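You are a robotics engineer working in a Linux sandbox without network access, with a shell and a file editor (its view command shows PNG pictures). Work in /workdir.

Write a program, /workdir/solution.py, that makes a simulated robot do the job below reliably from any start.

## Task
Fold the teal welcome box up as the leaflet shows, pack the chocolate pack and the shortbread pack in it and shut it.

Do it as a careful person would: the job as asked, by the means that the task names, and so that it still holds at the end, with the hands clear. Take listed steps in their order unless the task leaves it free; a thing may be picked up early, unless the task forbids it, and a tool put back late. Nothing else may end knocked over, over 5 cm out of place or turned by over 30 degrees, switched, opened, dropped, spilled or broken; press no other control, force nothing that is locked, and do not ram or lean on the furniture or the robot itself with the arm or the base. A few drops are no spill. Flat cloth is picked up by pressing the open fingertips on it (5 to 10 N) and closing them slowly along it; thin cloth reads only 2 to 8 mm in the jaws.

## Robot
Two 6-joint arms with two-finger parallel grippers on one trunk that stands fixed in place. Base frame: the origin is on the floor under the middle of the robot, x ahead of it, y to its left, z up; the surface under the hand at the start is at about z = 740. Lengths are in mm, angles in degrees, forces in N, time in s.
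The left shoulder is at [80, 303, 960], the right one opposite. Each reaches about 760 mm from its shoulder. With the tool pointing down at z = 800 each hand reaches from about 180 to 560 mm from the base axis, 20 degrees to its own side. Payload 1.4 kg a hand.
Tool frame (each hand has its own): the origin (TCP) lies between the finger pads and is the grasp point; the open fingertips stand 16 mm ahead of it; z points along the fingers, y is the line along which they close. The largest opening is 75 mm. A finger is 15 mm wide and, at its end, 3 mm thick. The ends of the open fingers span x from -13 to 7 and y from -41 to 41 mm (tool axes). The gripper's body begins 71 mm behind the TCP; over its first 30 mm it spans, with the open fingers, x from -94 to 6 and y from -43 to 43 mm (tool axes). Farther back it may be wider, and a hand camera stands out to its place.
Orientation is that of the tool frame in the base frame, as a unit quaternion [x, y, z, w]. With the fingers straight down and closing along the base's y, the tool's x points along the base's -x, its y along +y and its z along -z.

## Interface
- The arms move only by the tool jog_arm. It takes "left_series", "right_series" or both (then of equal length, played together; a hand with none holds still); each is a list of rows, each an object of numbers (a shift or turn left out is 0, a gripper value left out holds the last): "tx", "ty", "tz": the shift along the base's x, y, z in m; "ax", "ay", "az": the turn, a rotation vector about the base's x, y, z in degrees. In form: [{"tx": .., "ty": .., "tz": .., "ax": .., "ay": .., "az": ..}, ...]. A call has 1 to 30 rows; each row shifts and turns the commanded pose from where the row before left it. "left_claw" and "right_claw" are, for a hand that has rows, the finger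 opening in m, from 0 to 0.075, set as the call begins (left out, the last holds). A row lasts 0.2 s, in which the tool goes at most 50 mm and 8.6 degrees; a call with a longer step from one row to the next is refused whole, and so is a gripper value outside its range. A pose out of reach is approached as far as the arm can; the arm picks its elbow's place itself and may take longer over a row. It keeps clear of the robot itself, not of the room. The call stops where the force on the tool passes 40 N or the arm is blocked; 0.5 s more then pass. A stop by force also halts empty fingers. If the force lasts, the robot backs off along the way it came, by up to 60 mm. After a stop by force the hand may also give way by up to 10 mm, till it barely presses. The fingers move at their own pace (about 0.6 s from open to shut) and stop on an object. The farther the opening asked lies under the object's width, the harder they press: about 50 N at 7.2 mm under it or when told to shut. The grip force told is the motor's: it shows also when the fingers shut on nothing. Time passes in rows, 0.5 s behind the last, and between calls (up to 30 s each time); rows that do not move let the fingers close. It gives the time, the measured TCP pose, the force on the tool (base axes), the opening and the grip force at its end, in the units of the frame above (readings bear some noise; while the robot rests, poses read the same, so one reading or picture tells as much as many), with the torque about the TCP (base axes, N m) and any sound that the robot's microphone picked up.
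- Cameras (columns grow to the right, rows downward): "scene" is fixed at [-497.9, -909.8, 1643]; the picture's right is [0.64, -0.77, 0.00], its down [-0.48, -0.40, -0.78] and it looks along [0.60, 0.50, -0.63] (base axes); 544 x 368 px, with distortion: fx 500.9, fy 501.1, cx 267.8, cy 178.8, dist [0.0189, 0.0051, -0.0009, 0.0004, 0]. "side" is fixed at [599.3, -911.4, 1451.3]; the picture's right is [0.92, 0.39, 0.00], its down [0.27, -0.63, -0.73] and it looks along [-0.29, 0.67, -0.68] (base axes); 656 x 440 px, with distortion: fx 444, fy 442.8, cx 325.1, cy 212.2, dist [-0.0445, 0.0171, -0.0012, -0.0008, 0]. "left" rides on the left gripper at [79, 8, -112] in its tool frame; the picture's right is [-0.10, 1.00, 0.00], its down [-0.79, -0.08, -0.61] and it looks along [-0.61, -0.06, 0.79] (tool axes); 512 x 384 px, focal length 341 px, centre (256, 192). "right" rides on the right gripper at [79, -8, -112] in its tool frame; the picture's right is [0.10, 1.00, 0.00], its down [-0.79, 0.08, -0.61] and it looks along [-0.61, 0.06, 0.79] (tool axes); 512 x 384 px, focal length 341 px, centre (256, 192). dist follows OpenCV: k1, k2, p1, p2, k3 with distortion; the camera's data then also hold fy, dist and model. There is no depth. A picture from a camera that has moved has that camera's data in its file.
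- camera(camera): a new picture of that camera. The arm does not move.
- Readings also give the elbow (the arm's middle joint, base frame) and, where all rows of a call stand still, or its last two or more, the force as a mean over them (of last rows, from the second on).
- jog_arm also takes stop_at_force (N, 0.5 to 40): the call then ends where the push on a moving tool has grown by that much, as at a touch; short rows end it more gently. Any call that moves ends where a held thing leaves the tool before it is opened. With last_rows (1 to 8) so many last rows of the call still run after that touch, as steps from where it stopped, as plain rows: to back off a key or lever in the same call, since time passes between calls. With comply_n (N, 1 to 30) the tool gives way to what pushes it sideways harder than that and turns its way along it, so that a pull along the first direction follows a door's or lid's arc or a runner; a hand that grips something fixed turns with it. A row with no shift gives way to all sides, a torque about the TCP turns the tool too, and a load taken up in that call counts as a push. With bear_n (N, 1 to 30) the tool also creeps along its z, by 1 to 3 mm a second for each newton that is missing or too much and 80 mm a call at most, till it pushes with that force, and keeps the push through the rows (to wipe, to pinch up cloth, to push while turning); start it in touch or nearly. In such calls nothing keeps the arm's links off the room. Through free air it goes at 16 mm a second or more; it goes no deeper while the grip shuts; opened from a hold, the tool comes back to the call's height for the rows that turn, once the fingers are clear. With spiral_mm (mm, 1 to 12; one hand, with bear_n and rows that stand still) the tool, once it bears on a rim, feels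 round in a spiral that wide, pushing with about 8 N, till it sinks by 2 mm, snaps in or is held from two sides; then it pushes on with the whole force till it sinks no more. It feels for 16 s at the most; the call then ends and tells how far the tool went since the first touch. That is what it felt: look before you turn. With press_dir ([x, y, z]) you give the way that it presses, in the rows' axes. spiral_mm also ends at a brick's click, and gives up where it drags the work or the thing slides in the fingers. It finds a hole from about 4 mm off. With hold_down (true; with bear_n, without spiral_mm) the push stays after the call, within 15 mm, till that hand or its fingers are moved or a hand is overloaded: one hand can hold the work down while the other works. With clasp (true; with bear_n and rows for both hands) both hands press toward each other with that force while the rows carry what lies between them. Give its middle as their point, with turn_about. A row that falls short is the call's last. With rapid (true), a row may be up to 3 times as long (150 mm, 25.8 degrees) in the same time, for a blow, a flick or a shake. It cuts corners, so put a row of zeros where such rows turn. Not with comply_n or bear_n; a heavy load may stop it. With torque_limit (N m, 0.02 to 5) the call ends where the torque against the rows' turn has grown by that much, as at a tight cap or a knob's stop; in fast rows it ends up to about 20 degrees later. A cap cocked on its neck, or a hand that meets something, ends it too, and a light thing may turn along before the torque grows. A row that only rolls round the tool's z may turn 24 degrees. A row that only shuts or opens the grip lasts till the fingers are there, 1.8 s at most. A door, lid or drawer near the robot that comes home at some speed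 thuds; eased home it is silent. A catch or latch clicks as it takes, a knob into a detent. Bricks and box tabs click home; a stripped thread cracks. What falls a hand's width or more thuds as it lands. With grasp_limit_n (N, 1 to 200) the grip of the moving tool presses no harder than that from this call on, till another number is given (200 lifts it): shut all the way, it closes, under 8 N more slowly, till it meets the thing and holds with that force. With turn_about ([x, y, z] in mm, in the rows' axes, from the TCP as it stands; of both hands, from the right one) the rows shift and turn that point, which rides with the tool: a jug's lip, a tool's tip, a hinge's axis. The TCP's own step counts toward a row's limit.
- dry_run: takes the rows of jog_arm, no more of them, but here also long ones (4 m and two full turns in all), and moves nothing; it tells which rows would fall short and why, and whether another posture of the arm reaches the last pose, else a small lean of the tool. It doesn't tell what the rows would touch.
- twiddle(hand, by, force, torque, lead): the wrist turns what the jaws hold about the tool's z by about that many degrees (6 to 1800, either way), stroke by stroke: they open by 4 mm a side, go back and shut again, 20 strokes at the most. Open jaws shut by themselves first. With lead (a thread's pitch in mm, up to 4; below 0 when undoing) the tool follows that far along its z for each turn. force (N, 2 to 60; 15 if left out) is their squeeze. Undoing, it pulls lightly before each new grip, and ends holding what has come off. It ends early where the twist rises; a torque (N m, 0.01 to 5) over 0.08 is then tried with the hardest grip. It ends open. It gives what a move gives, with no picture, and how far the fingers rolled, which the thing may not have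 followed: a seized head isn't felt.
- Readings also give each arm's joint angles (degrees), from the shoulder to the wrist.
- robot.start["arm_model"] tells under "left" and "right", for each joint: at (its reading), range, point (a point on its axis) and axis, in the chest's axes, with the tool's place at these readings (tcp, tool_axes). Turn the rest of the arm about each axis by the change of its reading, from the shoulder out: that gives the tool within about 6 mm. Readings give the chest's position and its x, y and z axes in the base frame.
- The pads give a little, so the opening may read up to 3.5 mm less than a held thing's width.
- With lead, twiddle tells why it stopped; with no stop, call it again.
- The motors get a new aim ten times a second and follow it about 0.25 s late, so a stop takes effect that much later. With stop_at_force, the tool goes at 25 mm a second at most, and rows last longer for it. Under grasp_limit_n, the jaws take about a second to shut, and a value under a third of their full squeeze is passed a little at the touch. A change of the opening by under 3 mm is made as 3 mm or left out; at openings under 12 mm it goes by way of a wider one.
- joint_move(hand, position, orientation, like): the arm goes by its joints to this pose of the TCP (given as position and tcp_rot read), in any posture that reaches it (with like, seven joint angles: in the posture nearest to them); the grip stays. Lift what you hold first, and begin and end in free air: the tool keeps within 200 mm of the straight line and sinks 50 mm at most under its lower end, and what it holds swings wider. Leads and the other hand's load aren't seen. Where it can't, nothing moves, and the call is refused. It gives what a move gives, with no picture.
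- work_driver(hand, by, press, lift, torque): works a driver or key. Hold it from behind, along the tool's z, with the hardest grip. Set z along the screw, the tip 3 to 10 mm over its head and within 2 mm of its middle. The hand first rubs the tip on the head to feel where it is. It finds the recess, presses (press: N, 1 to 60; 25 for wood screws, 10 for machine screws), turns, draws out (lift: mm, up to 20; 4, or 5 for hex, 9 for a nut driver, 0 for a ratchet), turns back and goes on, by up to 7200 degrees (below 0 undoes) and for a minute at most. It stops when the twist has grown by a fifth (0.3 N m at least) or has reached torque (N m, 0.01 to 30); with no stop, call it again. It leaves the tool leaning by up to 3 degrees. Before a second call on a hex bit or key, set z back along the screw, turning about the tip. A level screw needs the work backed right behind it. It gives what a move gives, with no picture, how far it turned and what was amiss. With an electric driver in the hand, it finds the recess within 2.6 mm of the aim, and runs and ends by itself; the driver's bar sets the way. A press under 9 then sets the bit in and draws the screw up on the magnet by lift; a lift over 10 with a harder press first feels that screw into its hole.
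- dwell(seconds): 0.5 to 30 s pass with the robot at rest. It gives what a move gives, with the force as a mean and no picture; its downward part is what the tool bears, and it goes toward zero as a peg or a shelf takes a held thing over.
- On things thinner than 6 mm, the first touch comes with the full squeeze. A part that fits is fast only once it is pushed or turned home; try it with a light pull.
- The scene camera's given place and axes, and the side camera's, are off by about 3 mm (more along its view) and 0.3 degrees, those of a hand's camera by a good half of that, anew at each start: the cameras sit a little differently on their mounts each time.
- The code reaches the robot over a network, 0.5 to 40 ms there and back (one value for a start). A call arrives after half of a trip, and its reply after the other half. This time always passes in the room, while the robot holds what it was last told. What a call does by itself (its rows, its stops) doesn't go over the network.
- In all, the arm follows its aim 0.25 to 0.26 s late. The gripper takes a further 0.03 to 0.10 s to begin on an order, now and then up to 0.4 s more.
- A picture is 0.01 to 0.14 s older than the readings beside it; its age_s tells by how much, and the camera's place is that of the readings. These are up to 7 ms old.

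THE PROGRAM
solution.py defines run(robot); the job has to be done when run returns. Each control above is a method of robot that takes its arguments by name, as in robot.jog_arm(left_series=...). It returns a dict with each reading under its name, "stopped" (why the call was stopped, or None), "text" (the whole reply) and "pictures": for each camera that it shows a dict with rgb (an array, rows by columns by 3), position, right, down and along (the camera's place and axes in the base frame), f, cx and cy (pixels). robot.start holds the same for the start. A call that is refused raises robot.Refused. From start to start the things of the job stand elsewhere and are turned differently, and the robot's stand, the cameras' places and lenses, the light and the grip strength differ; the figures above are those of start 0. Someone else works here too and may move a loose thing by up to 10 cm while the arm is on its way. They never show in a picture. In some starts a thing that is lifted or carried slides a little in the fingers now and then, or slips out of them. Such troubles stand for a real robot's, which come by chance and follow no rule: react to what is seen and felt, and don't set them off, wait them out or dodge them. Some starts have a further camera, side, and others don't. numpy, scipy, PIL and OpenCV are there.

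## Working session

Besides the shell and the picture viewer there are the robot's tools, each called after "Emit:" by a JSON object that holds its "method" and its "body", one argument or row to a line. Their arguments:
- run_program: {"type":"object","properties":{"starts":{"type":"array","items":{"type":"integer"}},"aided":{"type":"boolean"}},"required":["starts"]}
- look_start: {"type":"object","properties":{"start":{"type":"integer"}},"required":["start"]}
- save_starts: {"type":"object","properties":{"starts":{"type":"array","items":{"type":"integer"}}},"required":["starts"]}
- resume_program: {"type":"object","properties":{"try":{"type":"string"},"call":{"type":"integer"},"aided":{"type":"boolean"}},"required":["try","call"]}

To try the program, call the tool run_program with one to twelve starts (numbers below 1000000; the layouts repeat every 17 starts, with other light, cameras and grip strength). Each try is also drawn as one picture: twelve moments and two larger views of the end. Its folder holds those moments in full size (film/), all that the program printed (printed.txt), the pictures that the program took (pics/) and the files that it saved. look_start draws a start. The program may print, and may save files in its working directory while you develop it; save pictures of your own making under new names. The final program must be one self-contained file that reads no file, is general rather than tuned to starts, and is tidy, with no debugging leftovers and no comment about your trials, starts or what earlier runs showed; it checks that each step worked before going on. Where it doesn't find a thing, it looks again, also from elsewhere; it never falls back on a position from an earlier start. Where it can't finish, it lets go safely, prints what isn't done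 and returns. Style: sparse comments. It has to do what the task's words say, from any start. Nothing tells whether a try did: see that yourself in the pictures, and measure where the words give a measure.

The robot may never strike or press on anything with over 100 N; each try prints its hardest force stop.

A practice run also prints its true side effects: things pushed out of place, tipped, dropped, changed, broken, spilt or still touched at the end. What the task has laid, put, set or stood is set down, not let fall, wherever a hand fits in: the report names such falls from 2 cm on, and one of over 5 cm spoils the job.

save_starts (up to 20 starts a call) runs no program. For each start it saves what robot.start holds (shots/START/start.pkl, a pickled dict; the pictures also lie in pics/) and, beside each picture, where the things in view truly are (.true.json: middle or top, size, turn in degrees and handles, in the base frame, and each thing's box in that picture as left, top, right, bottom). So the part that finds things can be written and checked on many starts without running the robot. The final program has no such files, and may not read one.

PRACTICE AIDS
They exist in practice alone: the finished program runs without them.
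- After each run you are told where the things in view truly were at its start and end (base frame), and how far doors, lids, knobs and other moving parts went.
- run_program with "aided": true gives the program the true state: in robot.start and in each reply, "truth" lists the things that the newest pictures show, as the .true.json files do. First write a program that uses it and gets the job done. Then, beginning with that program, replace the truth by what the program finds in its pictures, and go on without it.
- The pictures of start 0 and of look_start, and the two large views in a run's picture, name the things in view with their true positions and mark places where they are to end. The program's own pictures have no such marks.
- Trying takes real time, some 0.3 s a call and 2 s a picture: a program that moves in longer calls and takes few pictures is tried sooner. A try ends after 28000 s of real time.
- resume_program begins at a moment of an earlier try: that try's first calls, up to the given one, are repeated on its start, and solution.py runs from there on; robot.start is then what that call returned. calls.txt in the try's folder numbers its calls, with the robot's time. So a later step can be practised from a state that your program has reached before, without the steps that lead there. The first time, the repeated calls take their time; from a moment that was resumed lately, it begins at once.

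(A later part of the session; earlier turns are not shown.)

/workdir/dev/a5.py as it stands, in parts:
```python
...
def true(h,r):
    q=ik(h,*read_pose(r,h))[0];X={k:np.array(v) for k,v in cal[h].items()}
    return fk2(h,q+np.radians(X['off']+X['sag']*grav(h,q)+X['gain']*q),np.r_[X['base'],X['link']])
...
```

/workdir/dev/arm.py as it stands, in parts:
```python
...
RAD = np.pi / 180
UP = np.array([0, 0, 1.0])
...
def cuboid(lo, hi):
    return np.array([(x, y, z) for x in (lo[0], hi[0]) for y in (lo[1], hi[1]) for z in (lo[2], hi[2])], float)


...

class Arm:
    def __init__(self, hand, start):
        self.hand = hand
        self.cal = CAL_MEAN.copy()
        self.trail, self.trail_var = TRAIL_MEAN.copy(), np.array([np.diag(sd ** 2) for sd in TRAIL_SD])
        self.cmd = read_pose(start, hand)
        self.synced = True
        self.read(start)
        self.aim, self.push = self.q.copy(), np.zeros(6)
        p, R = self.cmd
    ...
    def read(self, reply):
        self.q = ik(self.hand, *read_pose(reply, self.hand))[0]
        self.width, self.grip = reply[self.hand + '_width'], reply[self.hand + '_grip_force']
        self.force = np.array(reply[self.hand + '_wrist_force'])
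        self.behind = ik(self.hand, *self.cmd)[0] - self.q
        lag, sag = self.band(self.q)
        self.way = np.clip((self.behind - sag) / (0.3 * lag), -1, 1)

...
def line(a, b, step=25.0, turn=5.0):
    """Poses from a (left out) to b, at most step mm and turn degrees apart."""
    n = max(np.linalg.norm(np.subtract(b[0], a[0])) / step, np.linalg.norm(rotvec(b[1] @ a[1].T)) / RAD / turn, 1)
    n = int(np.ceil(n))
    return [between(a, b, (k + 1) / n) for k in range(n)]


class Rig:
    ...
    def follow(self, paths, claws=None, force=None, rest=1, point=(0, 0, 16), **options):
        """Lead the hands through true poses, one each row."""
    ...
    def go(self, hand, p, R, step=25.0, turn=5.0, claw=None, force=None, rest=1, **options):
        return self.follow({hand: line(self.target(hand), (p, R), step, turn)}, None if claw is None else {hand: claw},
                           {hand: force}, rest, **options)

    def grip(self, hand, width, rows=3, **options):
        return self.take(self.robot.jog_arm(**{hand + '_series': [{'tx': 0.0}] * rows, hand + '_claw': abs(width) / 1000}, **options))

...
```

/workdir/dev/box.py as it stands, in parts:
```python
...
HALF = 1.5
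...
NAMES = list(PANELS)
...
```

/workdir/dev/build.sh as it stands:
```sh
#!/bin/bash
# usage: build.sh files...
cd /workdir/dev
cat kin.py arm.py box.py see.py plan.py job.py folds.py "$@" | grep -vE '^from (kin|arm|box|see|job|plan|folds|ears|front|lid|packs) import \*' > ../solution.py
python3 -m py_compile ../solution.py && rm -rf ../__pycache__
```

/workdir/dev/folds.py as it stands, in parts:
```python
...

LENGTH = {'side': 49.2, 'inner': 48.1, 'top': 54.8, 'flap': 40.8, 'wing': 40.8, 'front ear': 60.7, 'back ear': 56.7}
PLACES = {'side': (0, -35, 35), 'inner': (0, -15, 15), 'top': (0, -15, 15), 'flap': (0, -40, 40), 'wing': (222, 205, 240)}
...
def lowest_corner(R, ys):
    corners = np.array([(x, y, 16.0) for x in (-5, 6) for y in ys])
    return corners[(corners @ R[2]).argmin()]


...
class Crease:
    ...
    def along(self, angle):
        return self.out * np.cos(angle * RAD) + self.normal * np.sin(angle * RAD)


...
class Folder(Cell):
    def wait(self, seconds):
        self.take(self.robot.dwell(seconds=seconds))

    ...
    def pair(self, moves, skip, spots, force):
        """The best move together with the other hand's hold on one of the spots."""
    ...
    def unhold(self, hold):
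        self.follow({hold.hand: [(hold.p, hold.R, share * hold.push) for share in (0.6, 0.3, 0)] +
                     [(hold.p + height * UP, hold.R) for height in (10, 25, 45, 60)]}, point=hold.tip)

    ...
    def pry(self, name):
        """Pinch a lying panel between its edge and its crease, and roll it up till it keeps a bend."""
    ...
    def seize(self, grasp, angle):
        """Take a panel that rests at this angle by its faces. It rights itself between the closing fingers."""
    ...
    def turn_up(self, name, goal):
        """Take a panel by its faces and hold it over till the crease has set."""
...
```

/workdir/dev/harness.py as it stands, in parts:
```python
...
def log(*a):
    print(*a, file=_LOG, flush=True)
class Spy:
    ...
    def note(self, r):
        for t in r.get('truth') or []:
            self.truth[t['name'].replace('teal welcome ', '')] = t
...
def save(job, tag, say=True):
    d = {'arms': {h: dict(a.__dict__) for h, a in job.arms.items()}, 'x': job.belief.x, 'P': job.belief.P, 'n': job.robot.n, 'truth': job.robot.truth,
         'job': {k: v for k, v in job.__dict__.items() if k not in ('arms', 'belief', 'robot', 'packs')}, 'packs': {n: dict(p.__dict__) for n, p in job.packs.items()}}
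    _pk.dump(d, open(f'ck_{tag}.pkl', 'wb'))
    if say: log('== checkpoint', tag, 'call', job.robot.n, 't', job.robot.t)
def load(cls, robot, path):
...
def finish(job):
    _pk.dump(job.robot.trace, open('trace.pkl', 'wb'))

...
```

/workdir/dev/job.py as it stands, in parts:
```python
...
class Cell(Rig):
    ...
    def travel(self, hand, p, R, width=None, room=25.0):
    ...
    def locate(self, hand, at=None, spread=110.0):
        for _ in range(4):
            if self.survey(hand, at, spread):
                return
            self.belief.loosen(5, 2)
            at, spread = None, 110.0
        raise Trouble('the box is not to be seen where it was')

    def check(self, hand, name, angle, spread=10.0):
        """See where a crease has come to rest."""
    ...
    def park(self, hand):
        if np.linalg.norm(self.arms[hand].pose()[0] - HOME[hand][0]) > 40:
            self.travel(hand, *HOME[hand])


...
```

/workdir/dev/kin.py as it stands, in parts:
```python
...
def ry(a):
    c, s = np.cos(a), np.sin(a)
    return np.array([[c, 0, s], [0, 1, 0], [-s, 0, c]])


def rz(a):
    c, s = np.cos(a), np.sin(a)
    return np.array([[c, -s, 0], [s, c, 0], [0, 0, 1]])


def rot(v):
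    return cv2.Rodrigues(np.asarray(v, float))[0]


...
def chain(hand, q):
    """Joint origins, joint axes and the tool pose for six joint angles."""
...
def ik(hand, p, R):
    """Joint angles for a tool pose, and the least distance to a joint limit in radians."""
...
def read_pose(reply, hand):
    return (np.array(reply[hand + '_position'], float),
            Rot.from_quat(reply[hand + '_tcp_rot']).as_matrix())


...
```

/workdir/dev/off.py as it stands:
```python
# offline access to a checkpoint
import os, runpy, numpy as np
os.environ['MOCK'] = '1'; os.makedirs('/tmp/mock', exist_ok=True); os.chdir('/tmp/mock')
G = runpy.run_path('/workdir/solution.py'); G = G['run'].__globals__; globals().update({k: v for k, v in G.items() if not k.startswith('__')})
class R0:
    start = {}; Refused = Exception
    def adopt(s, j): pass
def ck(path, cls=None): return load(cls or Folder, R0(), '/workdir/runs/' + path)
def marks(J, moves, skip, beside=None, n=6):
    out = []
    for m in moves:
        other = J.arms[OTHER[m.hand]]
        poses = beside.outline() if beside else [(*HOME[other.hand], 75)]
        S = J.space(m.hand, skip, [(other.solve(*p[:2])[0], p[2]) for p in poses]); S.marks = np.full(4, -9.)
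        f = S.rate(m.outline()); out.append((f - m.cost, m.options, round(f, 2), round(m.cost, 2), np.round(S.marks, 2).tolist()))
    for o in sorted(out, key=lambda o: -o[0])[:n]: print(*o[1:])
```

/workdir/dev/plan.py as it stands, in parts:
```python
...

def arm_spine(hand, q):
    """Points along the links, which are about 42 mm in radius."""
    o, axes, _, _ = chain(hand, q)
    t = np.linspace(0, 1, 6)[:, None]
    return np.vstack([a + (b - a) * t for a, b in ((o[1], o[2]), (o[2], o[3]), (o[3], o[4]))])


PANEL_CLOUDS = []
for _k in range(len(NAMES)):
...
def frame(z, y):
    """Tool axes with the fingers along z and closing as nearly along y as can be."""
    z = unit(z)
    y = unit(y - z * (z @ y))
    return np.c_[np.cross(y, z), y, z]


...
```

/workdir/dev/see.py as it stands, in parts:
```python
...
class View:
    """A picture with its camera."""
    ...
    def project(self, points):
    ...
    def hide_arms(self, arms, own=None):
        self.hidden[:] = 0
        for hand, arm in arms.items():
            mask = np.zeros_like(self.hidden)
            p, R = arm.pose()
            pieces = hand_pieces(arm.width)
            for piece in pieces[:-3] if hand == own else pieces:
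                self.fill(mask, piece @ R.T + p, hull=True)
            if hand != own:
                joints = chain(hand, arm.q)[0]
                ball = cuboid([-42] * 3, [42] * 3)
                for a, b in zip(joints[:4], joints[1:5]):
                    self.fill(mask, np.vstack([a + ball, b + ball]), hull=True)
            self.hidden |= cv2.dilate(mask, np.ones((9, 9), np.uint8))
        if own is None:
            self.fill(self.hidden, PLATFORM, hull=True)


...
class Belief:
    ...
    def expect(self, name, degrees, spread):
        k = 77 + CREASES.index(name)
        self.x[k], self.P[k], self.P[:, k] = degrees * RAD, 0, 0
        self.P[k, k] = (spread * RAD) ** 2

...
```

View /tmp/s.png

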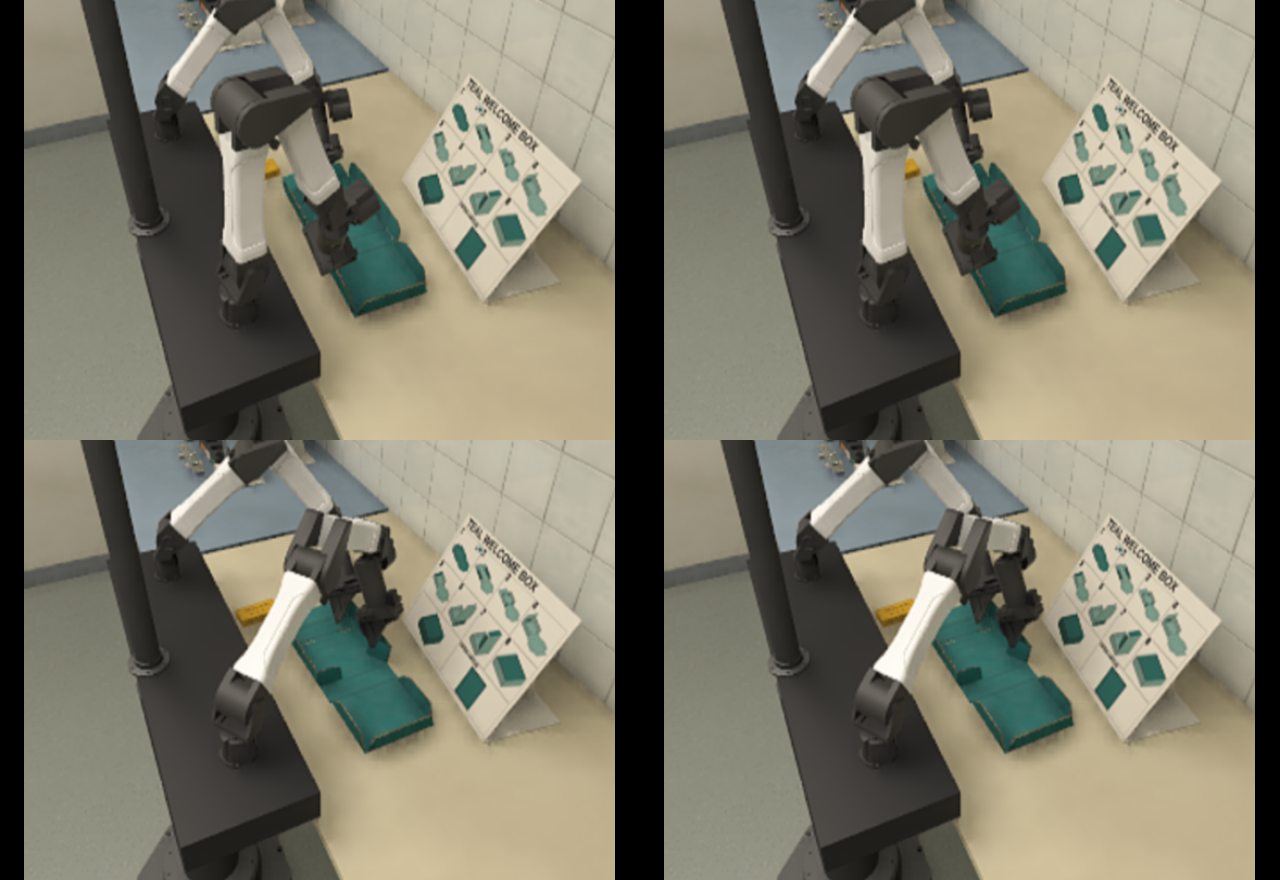

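```bash
cd /workdir/dev; cat > o3.py <<'EOF'
exec(open('/workdir/dev/off.py').read())
import pickle
out=[]
for s,cam in ((0,'side'),(0,'scene'),(2,'scene'),(5,'scene')):
    st = pickle.load(open(f'/workdir/shots/{s}/start.pkl','rb'))
    if cam not in st['pictures']: cam='scene'
    v = View(st['pictures'][cam]); K=5
    im = cv2.resize(np.uint8(np.clip(255*(st['pictures'][cam]['rgb'][...,::-1]/255.)**.6,0,255)), None, fx=K, fy=K, interpolation=cv2.INTER_CUBIC)
    q = ik('right', *read_pose(st,'right'))[0]; o,ax,p,R = chain('right', q)
    def P(x): return tuple(np.int32(v.project(np.array(x))[0]*K))
    for a,b in zip(o[:4],o[1:5]): cv2.line(im,P(a),P(b),(0,0,255),1)
    cv2.line(im,P(o[4]),P(p),(0,255,0),1)
    for t in range(0,121,20): cv2.circle(im,P(o[4]+t*ax[4]),3,(0,255,255),-1)
    c=P((o[3]+o[4])/2); r=42*v.focal[0]/v.project(o[4])[1]*K
    for x in arm_spine('right', q)[::2]: cv2.circle(im,P(x),int(42*v.focal[0]/v.project(x)[1]*K),(255,0,0),1)
    im=cv2.copyMakeBorder(im,400,400,400,400,0)
    out.append(im[c[1]+400-300:c[1]+400+300, c[0]+400-420:c[0]+400+280])
cv2.imwrite('/tmp/s.png',np.vstack([np.hstack(out[:2]),np.hstack(out[2:])]))
EOF
python3 o3.py
```

```text
(no output)
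```

View /tmp/s.png

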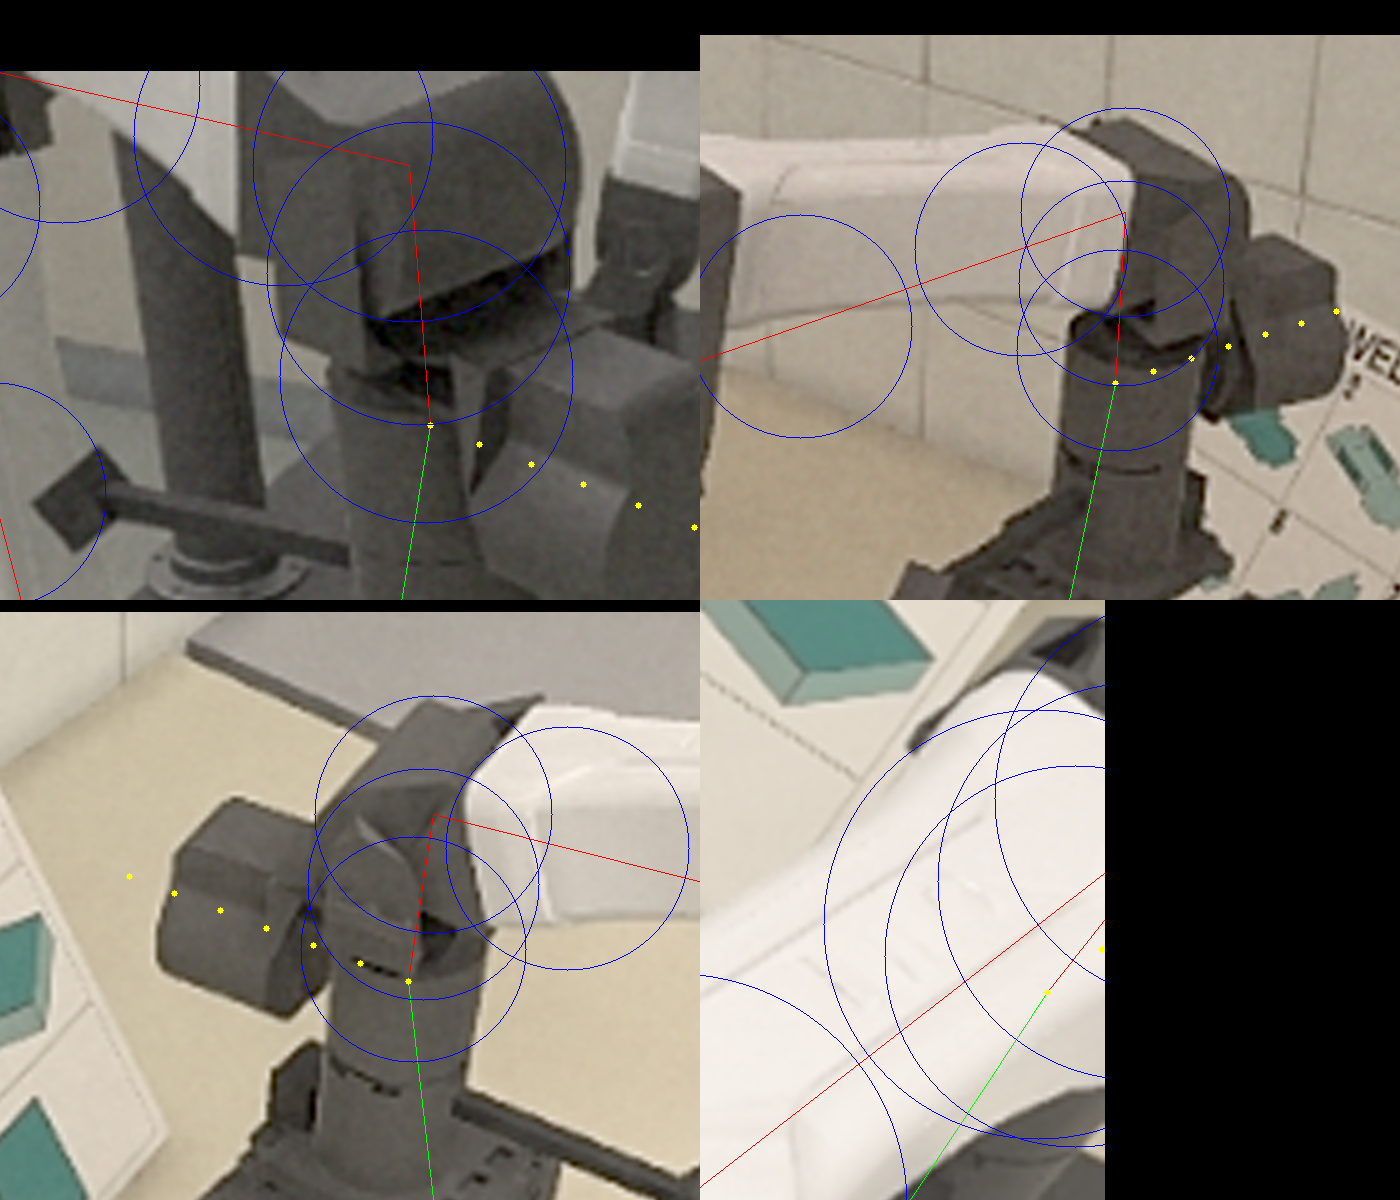

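```bash
cd /workdir/dev && python3 - <<'EOF'
s = open('plan.py').read()
a = s.index('def arm_spine'); b = s.index('PANEL_CLOUDS = []')
s = s[:a] + s[b:]
open('plan.py','w').write(s)
s = open('arm.py').read()
s = s.replace('''class Arm:
''', '''def arm_links(hand, q):
    """The ends of the links and of the wrist's motor, all about 42 mm in radius."""
    o, axes, _, _ = chain(hand, q)
    knee = o[2] + rz(q[0]) @ ry(q[1] + q[2]) @ [55, 0, 58]
    return np.array([(o[1], o[2]), (o[2], knee), (knee, o[3]), (o[3], o[4]), (o[4], o[4] + 76 * axes[4])])


def arm_spine(hand, q):
    return np.vstack([np.linspace(a, b, int(np.linalg.norm(b - a) / 36) + 2)[1:] for a, b in arm_links(hand, q)])


class Arm:
''')
open('arm.py','w').write(s)
s = open('see.py').read()
s = s.replace('''                joints = chain(hand, arm.q)[0]
                ball = cuboid([-42] * 3, [42] * 3)
                for a, b in zip(joints[:4], joints[1:5]):
''', '''                ball = cuboid([-38] * 3, [38] * 3)
                for a, b in arm_links(hand, arm.q):
''')
open('see.py','w').write(s)
EOF
python3 - <<'EOF'
import json
d=json.load(open('/workdir/shots/0/pics/000_scene.true.json')) if False else None
import glob
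f=glob.glob('/workdir/shots/10/**/*scene.true.json',recursive=True)[0]
for t in json.load(open(f)) if isinstance(json.load(open(f)),list) else json.load(open(f))['things']:
    print({k:v for k,v in t.items() if k not in ('box',)})
EOF
```

```text
{'name': 'teal welcome box', 'centre': [354.0, -43.0, 741.0], 'size': [183.0, 163.0, 3.0], 'yaw': 177.0, 'tilt': 0, 'foot_top_z': [740.0, 743.0]}
{'name': 'chocolate pack', 'centre': [479.0, 314.0, 749.0], 'size': [115.0, 50.0, 19.0], 'yaw': 81.0, 'tilt': 0, 'foot_top_z': [740.0, 759.0]}
{'name': 'teal welcome box inside', 'top': [354.0, -45.0, 743.0], 'size': [156.0, 126.0], 'yaw': 177.0}
{'name': 'shortbread pack', 'centre': [265.0, 203.0, 750.0], 'size': [110.0, 52.0, 21.0], 'yaw': 0.0, 'tilt': 0, 'foot_top_z': [740.0, 761.0]}
{'name': 'teal welcome box right side', 'centre': [238.0, -37.0, 741.0], 'moves': 'turns', 'axis': [0.06, 1.0, 0.0], 'pivot': [263.0, -38.0, 741.0], 'now': 0.0, 'shut_open': [90.0, 0.0]}
{'name': 'teal welcome box inner wall', 'centre': [363.0, 118.0, 741.0], 'handles': [[364.0, 134.0, 741.0]], 'moves': 'turns', 'axis': [1.0, -0.06, 0.0], 'pivot': [362.0, 94.0, 741.0], 'now': 0.0, 'shut_open': [90.0, 0.0]}
{'name': 'teal welcome box right front ear', 'centre': [244.0, 70.0, 741.0], 'handles': [[250.0, 93.0, 741.0]], 'moves': 'turns', 'axis': [1.0, -0.06, 0.0], 'pivot': [242.0, 41.0, 741.0], 'now': -0.0, 'shut_open': [90.0, 0.0]}
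{'name': 'teal welcome box wall top', 'centre': [362.0, 91.0, 741.0], 'moves': 'turns', 'axis': [1.0, -0.06, 0.0], 'pivot': [361.0, 87.0, 741.0], 'now': -0.0, 'shut_open': [90.0, 0.0]}
{'name': 'teal welcome box right back ear', 'centre': [232.0, -142.0, 741.0], 'handles': [[235.0, -164.0, 741.0]], 'moves': 'turns', 'axis': [-1.0, 0.06, 0.0], 'pivot': [233.0, -115.0, 741.0], 'now': 0.0, 'shut_open': [90.0, 0.0]}
{'name': 'teal welcome box front wall', 'centre': [360.0, 63.0, 741.0], 'moves': 'turns', 'axis': [1.0, -0.06, 0.0], 'pivot': [359.0, 38.0, 741.0], 'now': -0.0, 'shut_open': [90.0, 0.0]}
{'name': 'teal welcome box back wall', 'centre': [348.0, -150.0, 741.0], 'moves': 'turns', 'axis': [-1.0, 0.06, 0.0], 'pivot': [349.0, -125.0, 741.0], 'now': -0.0, 'shut_open': [90.0, 0.0]}
{'name': 'teal welcome box left side', 'centre': [470.0, -50.0, 741.0], 'moves': 'turns', 'axis': [-0.06, -1.0, 0.0], 'pivot': [445.0, -49.0, 741.0], 'now': 0.0, 'shut_open': [90.0, 0.0]}
{'name': 'teal welcome box right lid wing', 'centre': [237.0, -248.0, 741.0], 'handles': [[222.0, -258.0, 741.0]], 'moves': 'turns', 'axis': [0.06, 1.0, 0.0], 'pivot': [256.0, -246.0, 741.0], 'now': 0.0, 'shut_open': [90.0, 0.0]}
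{'name': 'teal welcome box left front ear', 'centre': [476.0, 57.0, 741.0], 'handles': [[467.0, 81.0, 741.0]], 'moves': 'turns', 'axis': [1.0, -0.06, 0.0], 'pivot': [475.0, 28.0, 741.0], 'now': -0.0, 'shut_open': [90.0, 0.0]}
{'name': 'teal welcome box left back ear', 'centre': [464.0, -155.0, 741.0], 'handles': [[453.0, -176.0, 741.0]], 'moves': 'turns', 'axis': [-1.0, 0.06, 0.0], 'pivot': [466.0, -128.0, 741.0], 'now': 0.0, 'shut_open': [90.0, 0.0]}
{'name': 'teal welcome box lid', 'centre': [342.0, -250.0, 741.0], 'moves': 'turns', 'axis': [-1.0, 0.06, 0.0], 'pivot': [347.0, -174.0, 741.0], 'now': 0.0, 'shut_open': [90.0, 0.0]}
```

```bash
cd /workdir/dev && cat > front.py <<'EOF'
from ears import *


class Raise(Grasp):
    """The inner wall held by its faces and carried up, so that the front wall follows."""

    def __init__(self, cell, *options):
        super().__init__(cell, 'inner', *options)

    def carried(self, share, depth=18.0, front=88):
        front, angle = share * front, self.low + share * (self.high - self.low)
        p, R = self.pose(angle, depth)
        return p + 49.2 * self.along(front) + 6.7 * self.along((front + angle) / 2) - 55.9 * self.out, R

    def outline(self):
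        return super().outline()[:2] + [(*self.carried(share), 20, 0 * UP) for share in (0, 0.35, 0.7, 1)]


class Roll(Crease):
    """One fingertip pushes the inner wall over and down while the other backs the front wall."""
    reach = 31.0

    def __init__(self, cell, hand, flip, lean, tilt):
        super().__init__(cell, 'front', 0)
        self.hand, self.flip, self.tilt, self.options = hand, flip, tilt, (hand, flip, lean, tilt)
        self.R = frame(-UP + np.tan(lean * RAD) * self.axis, -flip * self.out)
        self.corner = lowest_corner(self.R, [0])[0]
        self.start = cell.belief.angle('front'), cell.belief.angle('top') + cell.belief.angle('inner')
        self.cost = abs(lean) / 200 + abs(tilt - 35) / 60

    def touch(self, front, bend, gap=0.0):
        return (self.origin + 49.2 * self.along(front) + 6.7 * self.along(front + bend / 2) +
                self.reach * self.along(front + bend) - (HALF + gap) * self.along(front + bend + 90))

    def roll(self, bend):
        return self.tilt * np.clip((165 - bend) / 70, 0, 1)

    def width(self, bend):
        bend = max(bend, 95)
        return ((self.origin - self.touch(90, bend)) @ self.out + HALF) / np.cos(self.roll(bend) * RAD)

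    def pose(self, front, bend, gap=0.0, width=None):
        R = rot(-self.axis * self.roll(bend) * RAD) @ self.R
        return self.touch(front, bend, gap) - R @ [self.corner, self.flip * (width or self.width(bend)) / 2, 16], R

    def outline(self):
        return [(*self.pose(*self.start, 30), 50, 0 * UP)] + [
            (*self.pose(90, bend), self.width(bend), -3 * UP) for bend in (95, 135, 180)]


FRONT = ['front', 'top', 'inner']


class Front(Ears):
    def raise_front(self):
        moves = [Raise(self, low, high, 'left', flip, lean, 0) for flip in (1, -1) for low in (65, 72, 80)
                 for high in (120, 130, 140) for lean in range(-45, 46, 15)]
        grasp, hold = self.pair(moves, FRONT, [(x, y) for x in (-40, 0, 40) for y in (106, 160, 210)], 14)
        hand = grasp.hand
        self.park(hand)
        self.hold(hold)
        depth = self.seize(grasp, self.belief.angle('inner') + self.belief.angle('top'))
        if depth:
            for a, b in ((0, 0.5), (0.5, 1)):
                self.follow({hand: [grasp.carried(share, depth) for share in np.linspace(a, b, 10)]})
                self.note('carried', hand)
            self.wait(9)
            self.note('held', hand)
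            self.follow({hand: [grasp.carried(share, depth) for share in np.linspace(1, 0.55, 8)]})
            self.note('back', hand)
        self.grip(hand, 60)
        self.go(hand, *grasp.carried(0.55 * bool(depth), -30), 12)
        self.unhold(hold)
        self.belief.expect('top', 10, 8)
        self.belief.expect('inner', 20, 8)
        return self.check(hand, 'front', 48)

    def roll_front(self):
        moves = [Roll(self, 'left', flip, lean, tilt) for flip in (1, -1) for lean in range(-30, 31, 15) for tilt in (28, 35)]
        roll, hold = self.pair(moves, NAMES, [(x, y) for x in (-40, 0, 40) for y in (50, 106, 160)], 14)
        hand, (front, bend), arm = roll.hand, roll.start, self.arms[roll.hand]
        self.park(hand)
        self.hold(hold)
        self.travel(hand, *roll.pose(front, bend, 30), roll.width(95))
        self.go(hand, *roll.pose(front, bend, 4), 10)
        for a, b in ((0, 0.33), (0.33, 0.66), (0.66, 1)):
            self.follow({hand: [roll.pose(front + (90 - front) * t, bend + (95 - bend) * t) for t in np.linspace(a, b, 5)]})
            self.note('over', hand)
        claw = arm.width
        for bend in (110, 125, 140, 152, 164, 172, 180):
            self.follow({hand: [(*roll.pose(90, bend, width=claw), -2 * UP)]}, rest=0)
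            claw = min(roll.width(bend), claw - 3.1)
            self.follow({hand: [(*roll.pose(90, bend), -2 * UP)]}, {hand: claw})
            self.note(f'roll {bend}', hand, arm.grip, self.heard)
        self.grip(hand, 5)
        self.note('squeeze', hand, arm.grip, self.heard)
        self.wait(6)
        self.grip(hand, 24)
        self.note('open', hand, arm.grip, self.heard)
        p, R = roll.pose(90, 180)
        self.go(hand, p + 60 * UP, R, 12)
        self.unhold(hold)
        for name in FRONT:
            self.belief.expect(name, 90, 4)
        self.locate(hand)
EOF
sed -i "s/^LENGTH = {'side': 49.2, /LENGTH = {'side': 49.2, 'front': 49.2, /" folds.py
cat > x13.py <<'EOF'
def run(robot):
    J = load(Front, robot, '/workdir/runs/042_start10/ck_all.pkl'); robot = J.robot
    try:
        J.raise_front(); save(J, 'raised')
        J.roll_front()
        J.park('left'); J.park('right'); save(J, 'all')
    except Trouble as e: log(e)
    finally: finish(J)
EOF
./build.sh ears.py front.py harness.py xb.py x13.py && python3 mock.py && cut -c1-130 /tmp/mock/log.txt | grep -E 'pair|move|Trouble|no '
```

```text
mock calls 56 sim 74 real 7
710 pair  ('left', -1, 30, 0, 65, 130) 0.85 ('right', 40, 210, 60, 20, 180) 0.85 T 409,-21 y178 side+=80 side-=81 fear+=84 fear-=7
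734 pair  ('left', -1, 0, 35) 1 ('right', 40, 160, 60, 20, 180) 1.0 T 409,-21 y178 
```

Emit:
{"method": "resume_program", "body": {
  "try": "042_start10",
  "call": 710,
  "aided": true
}}

```text
start 10: the program ran to its end; ended at 1395 s after 58 calls; force stops 0; side effects: none; picture: runs/043_start10/film.png
truly, at the start (base frame, mm): teal welcome box middle [354.0, -43.0, 741.0], turned 177.0 degrees; chocolate pack middle [479.0, 314.0, 749.0], turned 81.0 degrees; teal welcome box inside top [354.0, -45.0, 743.0], turned 177.0 degrees; shortbread pack middle [265.0, 203.0, 750.0], turned 0.0 degrees; teal welcome box right side middle [238.0, -37.0, 741.0], turned to 0.0 degrees (shut 90.0, open 0.0); teal welcome box inner wall middle [363.0, 118.0, 741.0], turned to 0.0 degrees (shut 90.0, open 0.0); teal welcome box right front ear middle [244.0, 70.0, 741.0], turned to -0.0 degrees (shut 90.0, open 0.0); teal welcome box wall top middle [362.0, 91.0, 741.0], turned to -0.0 degrees (shut 90.0, open 0.0); teal welcome box right back ear middle [232.0, -142.0, 741.0], turned to 0.0 degrees (shut 90.0, open 0.0); teal welcome box front wall middle [360.0, 63.0, 741.0], turned to -0.0 degrees (shut 90.0, open 0.0); teal welcome box back wall middle [348.0, -150.0, 741.0], turned to -0.0 degrees (shut 90.0, open 0.0); teal welcome box left side middle [470.0, -50.0, 741.0], turned to 0.0 degrees (shut 90.0, open 0.0); teal welcome box right lid wing middle [237.0, -248.0, 741.0], turned to 0.0 degrees (shut 90.0, open 0.0); teal welcome box left front ear middle [476.0, 57.0, 741.0], turned to -0.0 degrees (shut 90.0, open 0.0); teal welcome box left back ear middle [464.0, -155.0, 741.0], turned to 0.0 degrees (shut 90.0, open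 0.0); teal welcome box lid middle [342.0, -250.0, 741.0], turned to 0.0 degrees (shut 90.0, open 0.0)
truly, at the end (base frame, mm): teal welcome box middle [414.0, -22.0, 742.0], turned 177.0 degrees; chocolate pack middle [479.0, 314.0, 749.0], turned 81.0 degrees; teal welcome box inside top [414.0, -23.0, 743.0], turned 177.0 degrees; shortbread pack middle [265.0, 207.0, 750.0], turned 4.0 degrees; teal welcome box lid flap middle [397.0, -308.0, 761.0], turned to 81.1 degrees (shut 90.0, open 0.0); teal welcome box right lid wing middle [314.0, -227.0, 760.0], turned to 86.3 degrees (shut 90.0, open 0.0); teal welcome box lid middle [402.0, -229.0, 741.0], turned to 0.1 degrees (shut 90.0, open 0.0); teal welcome box left lid wing middle [489.0, -237.0, 760.0], turned to 88.6 degrees (shut 90.0, open 0.0); teal welcome box right back ear middle [341.0, -101.0, 770.0], turned to 80.0 degrees (shut 90.0, open 0.0); teal welcome box inner wall middle [420.0, 79.0, 804.0], turned to 75.9 degrees (shut 90.0, open 0.0); teal welcome box wall top middle [420.0, 93.0, 783.0], turned to 1.4 degrees (shut 90.0, open 0.0); teal welcome box back wall middle [408.0, -128.0, 742.0], turned to -0.1 degrees (shut 90.0, open 0.0); teal welcome box right front ear middle [352.0, 63.0, 770.0], turned to 84.0 degrees (shut 90.0, open 0.0); teal welcome box front wall middle [419.0, 75.0, 761.0], turned to 51.4 degrees (shut 90.0, open 0.0); teal welcome box left back ear middle [477.0, -107.0, 770.0], turned to 83.7 degrees (shut 90.0, open 0.0); teal welcome box left front ear middle [485.0, 57.0, 770.0], turned to 80.4 degrees (shut 90.0, open 0.0)
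truly, parts that move: teal welcome box right side turns from 90 (shut) to 0 (open) degrees: 0 at the start, 0 to 85.4 on the way, 81.2 at the end; teal welcome box inner wall turns from 90 (shut) to 0 (open) degrees: 0 at the start, 0 to 130 on the way, 75.9 at the end; teal welcome box right front ear turns from 90 (shut) to 0 (open) degrees: -0 at the start, -0.8 to 142 on the way, 84 at the end; teal welcome box wall top turns from 90 (shut) to 0 (open) degrees: -0 at the start, -1.4 to 13 on the way, 1.4 at the end; teal welcome box right back ear turns from 90 (shut) to 0 (open) degrees: 0 at the start, -0.8 to 135.7 on the way, 80 at the end; teal welcome box front wall turns from 90 (shut) to 0 (open) degrees: -0 at the start, -0.5 to 91.3 on the way, 51.4 at the end; teal welcome box back wall turns from 90 (shut) to 0 (open) degrees: -0 at the start, -2.7 to 5 on the way, -0.1 at the end; teal welcome box left side turns from 90 (shut) to 0 (open) degrees: 0 at the start, 0 to 85.4 on the way, 81.2 at the end
```

```bash
cd /workdir && dev/L 170 70 's/ T \([0-9]*,-*[0-9]*\) y/ \1 y/; s/; the commanded.*//'
```

```text
043_start10
710 pair  ('left', -1, 30, 0, 65, 130) 0.85 ('right', 40, 210, 60, 20, 180) 0.85 409,-21 y178 side+=80 side-=81 fear+=84 fear-=77 bear+=80 bear-=84 inner=12 flap=81 wing+
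717 down tip [  -5.2 -163.    13.4] w 59.6 [ 0.1  1.2 -0.2] 9.6 409,-21 y178 
726 shut tip [  -1.4 -157.5   37.9] w 2.0 17/0 13/2 12/20 11/26 4/58 3/58 2/58 2/58 409,-21 y178 top=12 inner=48
727 carried tip [  -3.4 -124.7   82.7] w 1.8 409,-21 y178 z752 t6 front=13 inner=65 back=5
728 carried tip [-11.5 -64.  100.8] w 1.8 417,-23 y176 z749 t5 fear-=83 front=67 top=6 inner=54
729 held tip [-12.1 -63.2 101.8] w 1.8 417,-23 y176 z749 t5 
730 back tip [ -12.3 -114.7   85.3] w 1.8 414,-21 y177 z743 t1 fear-=78 front=43 top=4 inner=52 back=1
look 735 left 0.94 [414.  -16.9] 177.3 err front-3 top+12 inner-8 | 414,-22 y177 front=38 top=1 inner=38
   seen front 34 true 38 in 2 ck 735
== checkpoint raised call 735 t 1332.7
735 pair  ('left', -1, 0, 35) 1 ('right', 40, 160, 60, 20, 180) 1.0 414,-22 y177 
742 over tip [  -0.3 -123.1   63.1] w 46.0 414,-22 y177 side-=78 front=57 top=3 inner=47
743 over tip [ -0.  -92.   63.6] w 46.0 414,-22 y177 fear+=87 fear-=86 front=77 inner=50
744 over tip [ -0.4 -68.3  51.8] w 46.0 414,-22 y177 fear+=95 fear-=94 front=91 top=8 inner=63
746 roll 110 tip [ -0.8 -66.2  48.4] w 41.1 0.2  414,-22 y177 inner=75
748 roll 125 tip [  0.  -65.1  47.2] w 36.3 0.5  414,-22 y177 top=11 inner=81
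750 roll 140 tip [ -0.7 -65.8  47.3] w 30.4 6.6  414,-22 y177 side-=79 top=6 inner=91
752 roll 152 tip [ -0.7 -69.3  46.4] w 24.9 5.8  414,-22 y177 fear+=90 fear-=90 inner=101
754 roll 164 tip [ -0.5 -70.7  45.7] w 21.6 18.3  414,-22 y177 side-=81 inner=108
756 roll 172 tip [ -0.6 -72.4  45.8] w 18.0 25.3  414,-22 y177 side+=82 inner=114
758 roll 180 tip [ -0.8 -73.6  45.5] w 15.6 33.7  414,-22 y177 top=4 inner=118
759 squeeze tip [ -0.9 -74.4  45.6] w 13.4 58.3  414,-22 y177 side+=84 side-=84 inner=123
761 open tip [ -1.2 -75.1  41.1] w 24.2 0.3  414,-22 y177 side+=85 side-=85 front=89 top=8
look 765 left 0.73 [411.9 -17.9] 177.1 err side+-6 fear--4 front+33 top+89 inner+14 | 414,-22 y177 side-=81 fear+=84 fear-=80 front=51 top=1 inner=76
== checkpoint all call 768 t 1394.9
```

```bash
cd /workdir/runs && for r in 024 035 039 043; do sed -n '36p;132p' ${r}_start10/calls.txt | tr '\n' ' '; echo; done; cd ../dev; cat > x14.py <<'EOF'
def run(robot):
    J = load(Front, robot, '/workdir/runs/024_start10/ck_placed.pkl'); robot = J.robot
    try:
        J.pry('top'); J.pry('top')
        J.turn_up('top', 110)
        save(J, 'all')
    except Trouble as e: log(e)
    finally: finish(J)
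EOF
./build.sh ears.py front.py harness.py xb.py x14.py && python3 mock.py && cut -c1-130 /tmp/mock/log.txt | grep -E 'pair|move|bend|take|Trouble|no '
```

```text
36 80.2 s jog_arm 
36 80.2 s jog_arm 132 218.8 s jog_arm 
36 80.2 s jog_arm 132 218.8 s jog_arm 
36 80.2 s jog_arm 132 218.8 s jog_arm 
mock calls 67 sim 72 real 8
36 bend the top  ('left', -1, 12, 0, 36, 7) 1 T 376,-20 y178 
60 bend the top  ('left', -1, 12, 0, 36, 7) 1 T 376,-20 y178 
84 take hold of the top  ('left', -1, 30, 0, 65, 130) 1 T 376,-20 y178 
98 bend 130 tip [  -5.7 -105.2   32.7] w 2 T 376,-20 y178 
100 bend 81 tip [  -4.6 -136.4   40.8] w 2 T 376,-20 y178 
```

Emit:
{"method": "resume_program", "body": {
  "try": "043_start10",
  "call": 36,
  "aided": true
}}

```text
start 10: the program ran to its end; ended at 190 s after 71 calls; force stops 0; side effects: none; picture: runs/044_start10/film.png
truly, at the start (base frame, mm): teal welcome box middle [354.0, -43.0, 741.0], turned 177.0 degrees; chocolate pack middle [479.0, 314.0, 749.0], turned 81.0 degrees; teal welcome box inside top [354.0, -45.0, 743.0], turned 177.0 degrees; shortbread pack middle [265.0, 203.0, 750.0], turned 0.0 degrees; teal welcome box right side middle [238.0, -37.0, 741.0], turned to 0.0 degrees (shut 90.0, open 0.0); teal welcome box inner wall middle [363.0, 118.0, 741.0], turned to 0.0 degrees (shut 90.0, open 0.0); teal welcome box right front ear middle [244.0, 70.0, 741.0], turned to -0.0 degrees (shut 90.0, open 0.0); teal welcome box wall top middle [362.0, 91.0, 741.0], turned to -0.0 degrees (shut 90.0, open 0.0); teal welcome box right back ear middle [232.0, -142.0, 741.0], turned to 0.0 degrees (shut 90.0, open 0.0); teal welcome box front wall middle [360.0, 63.0, 741.0], turned to -0.0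 degrees (shut 90.0, open 0.0); teal welcome box back wall middle [348.0, -150.0, 741.0], turned to -0.0 degrees (shut 90.0, open 0.0); teal welcome box left side middle [470.0, -50.0, 741.0], turned to 0.0 degrees (shut 90.0, open 0.0); teal welcome box right lid wing middle [237.0, -248.0, 741.0], turned to 0.0 degrees (shut 90.0, open 0.0); teal welcome box left front ear middle [476.0, 57.0, 741.0], turned to -0.0 degrees (shut 90.0, open 0.0); teal welcome box left back ear middle [464.0, -155.0, 741.0], turned to 0.0 degrees (shut 90.0, open 0.0); teal welcome box lid middle [342.0, -250.0, 741.0], turned to 0.0 degrees (shut 90.0, open 0.0)
truly, at the end (base frame, mm): teal welcome box middle [384.0, -18.0, 741.0], turned 179.0 degrees; chocolate pack middle [479.0, 314.0, 749.0], turned 81.0 degrees; teal welcome box inside top [384.0, -20.0, 743.0], turned 179.0 degrees; shortbread pack middle [297.0, 290.0, 750.0], turned -4.0 degrees; teal welcome box inner wall middle [386.0, 124.0, 771.0], turned to 11.8 degrees (shut 90.0, open 0.0); teal welcome box wall top middle [386.0, 114.0, 745.0], turned to 58.1 degrees (shut 90.0, open 0.0); teal welcome box front wall middle [385.0, 88.0, 742.0], turned to 0.5 degrees (shut 90.0, open 0.0); teal welcome box right front ear middle [270.0, 91.0, 742.0], turned to 0.1 degrees (shut 90.0, open 0.0); teal welcome box lid flap middle [379.0, -322.0, 741.0], turned to 0.0 degrees (shut 90.0, open 0.0); teal welcome box left front ear middle [502.0, 87.0, 742.0], turned to 0.6 degrees (shut 90.0, open 0.0); teal welcome box right lid wing middle [274.0, -227.0, 742.0], turned to 0.1 degrees (shut 90.0, open 0.0); teal welcome box lid middle [380.0, -226.0, 742.0], turned to -0.0 degrees (shut 90.0, open 0.0); teal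 welcome box left lid wing middle [486.0, -231.0, 742.0], turned to 0.4 degrees (shut 90.0, open 0.0); teal welcome box right side middle [268.0, -17.0, 742.0], turned to 0.1 degrees (shut 90.0, open 0.0); teal welcome box left side middle [500.0, -20.0, 742.0], turned to 0.8 degrees (shut 90.0, open 0.0); teal welcome box right back ear middle [266.0, -122.0, 742.0], turned to 0.3 degrees (shut 90.0, open 0.0)
truly, parts that move: teal welcome box right side turns from 90 (shut) to 0 (open) degrees: 0 at the start, 0 to 0.2 on the way, 0.1 at the end; teal welcome box inner wall turns from 90 (shut) to 0 (open) degrees: 0 at the start, -1.4 to 25.7 on the way, 11.8 at the end; teal welcome box right front ear turns from 90 (shut) to 0 (open) degrees: -0 at the start, -0 to 0.1 on the way, 0.1 at the end; teal welcome box wall top turns from 90 (shut) to 0 (open) degrees: -0 at the start, -0 to 99.6 on the way, 58.1 at the end; teal welcome box right back ear turns from 90 (shut) to 0 (open) degrees: 0 at the start, 0 to 0.3 on the way, 0.3 at the end; teal welcome box front wall turns from 90 (shut) to 0 (open) degrees: -0 at the start, -0.2 to 7.3 on the way, 0.5 at the end; teal welcome box back wall turns from 90 (shut) to 0 (open) degrees: -0 at the start, -0 to 0.1 on the way, 0 at the end; teal welcome box left side turns from 90 (shut) to 0 (open) degrees: 0 at the start, 0 to 0.8 on the way, 0.8 at the end
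```

```bash
cd /workdir && dev/L 170 70 's/ T \([0-9]*,-*[0-9]*\) y/ \1 y/; s/; the commanded.*//'
```

```text
044_start10
36 bend the top  ('left', -1, 12, 0, 36, 7) 1 376,-20 y178 
44  nip in -6.9 -4.3 out 57.3 -6.2 w 61.2 g 0.4 F 16 -1.8 376,-20 y178 
45  nip in -6.0 -3.9 out 54.2 -5.9 w 57.2 g 0.3 F 17 -1.8 376,-19 y178 
46  nip in -5.5 -4.1 out 52.9 -5.9 w 55.4 g 7.3 F 18 -1.8 376,-19 y179 
53  roll 27  55/7 55/7 55/6 55/4 55/3 55/2 54/0 376,-19 y179 
look 59 left 0.99 [372.4 -14.4] 179.0 err  | 376,-19 y179 
   seen top 1 true 1 in 2 ck 59
59 bend the top  ('left', -1, 12, 0, 36, 7) 1 376,-19 y179 
67  nip in -6.3 -3.9 out 57.2 -6.2 w 60.5 g 0.3 F 18 -2.0 376,-18 y179 
68  nip in -6.0 -3.8 out 54.6 -6.2 w 57.6 g 0.1 F 18 -2.0 376,-18 y179 
69  nip in -5.3 -3.7 out 52.4 -5.7 w 54.8 g 0.7 F 18 -2.0 376,-18 y179 
70  nip in -4.8 -3.8 out 51.9 -5.1 w 53.7 g 10.9 F 19 -2.0 376,-18 y179 
79  roll 36  54/10 54/10 53/9 53/7 53/7 53/5 52/4 52/3 52/1 376,-18 y179 top=27 inner=14
look 85 left 0.99 [371.8 -13.4] 179.2 err  | 375,-17 y179 top=10 inner=-1
   seen top 10 true 10 in 2 ck 85
85 take hold of the top  ('left', -1, 15, 15, 65, 130) 0.97 375,-17 y179 
89 down tip [  13.6 -164.1   12. ] w 59.6 [-4.3  1.9 -0.1] 8.6 375,-17 y179 
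98 shut tip [   8.  -149.9   46.7] w 2.0 17/1 14/15 12/27 8/26 2/58 2/59 2/58 2/59 385,-21 y179 front=7 top=33 inner=23
99 bend 130 tip [  7.5 -95.7  41.6] w 1.8 388,-27 y179 front=4 top=99 inner=26
101 bend 81 tip [   9.  -138.5   49.8] w 1.8 384,-18 y179 z743 t1 front=0 top=67 inner=14
look 105 left 0.99 [378.6 -15.5] 179.4 err top+8 inner-12 | 384,-18 y179 top=58 inner=12
look 107 left 0.96 [379.6 -16. ] 179.5 err top+8 inner-13 | 384,-18 y179 
   seen top 66 true 58 in 4 ck 107
== checkpoint all call 107 t 190.3
```

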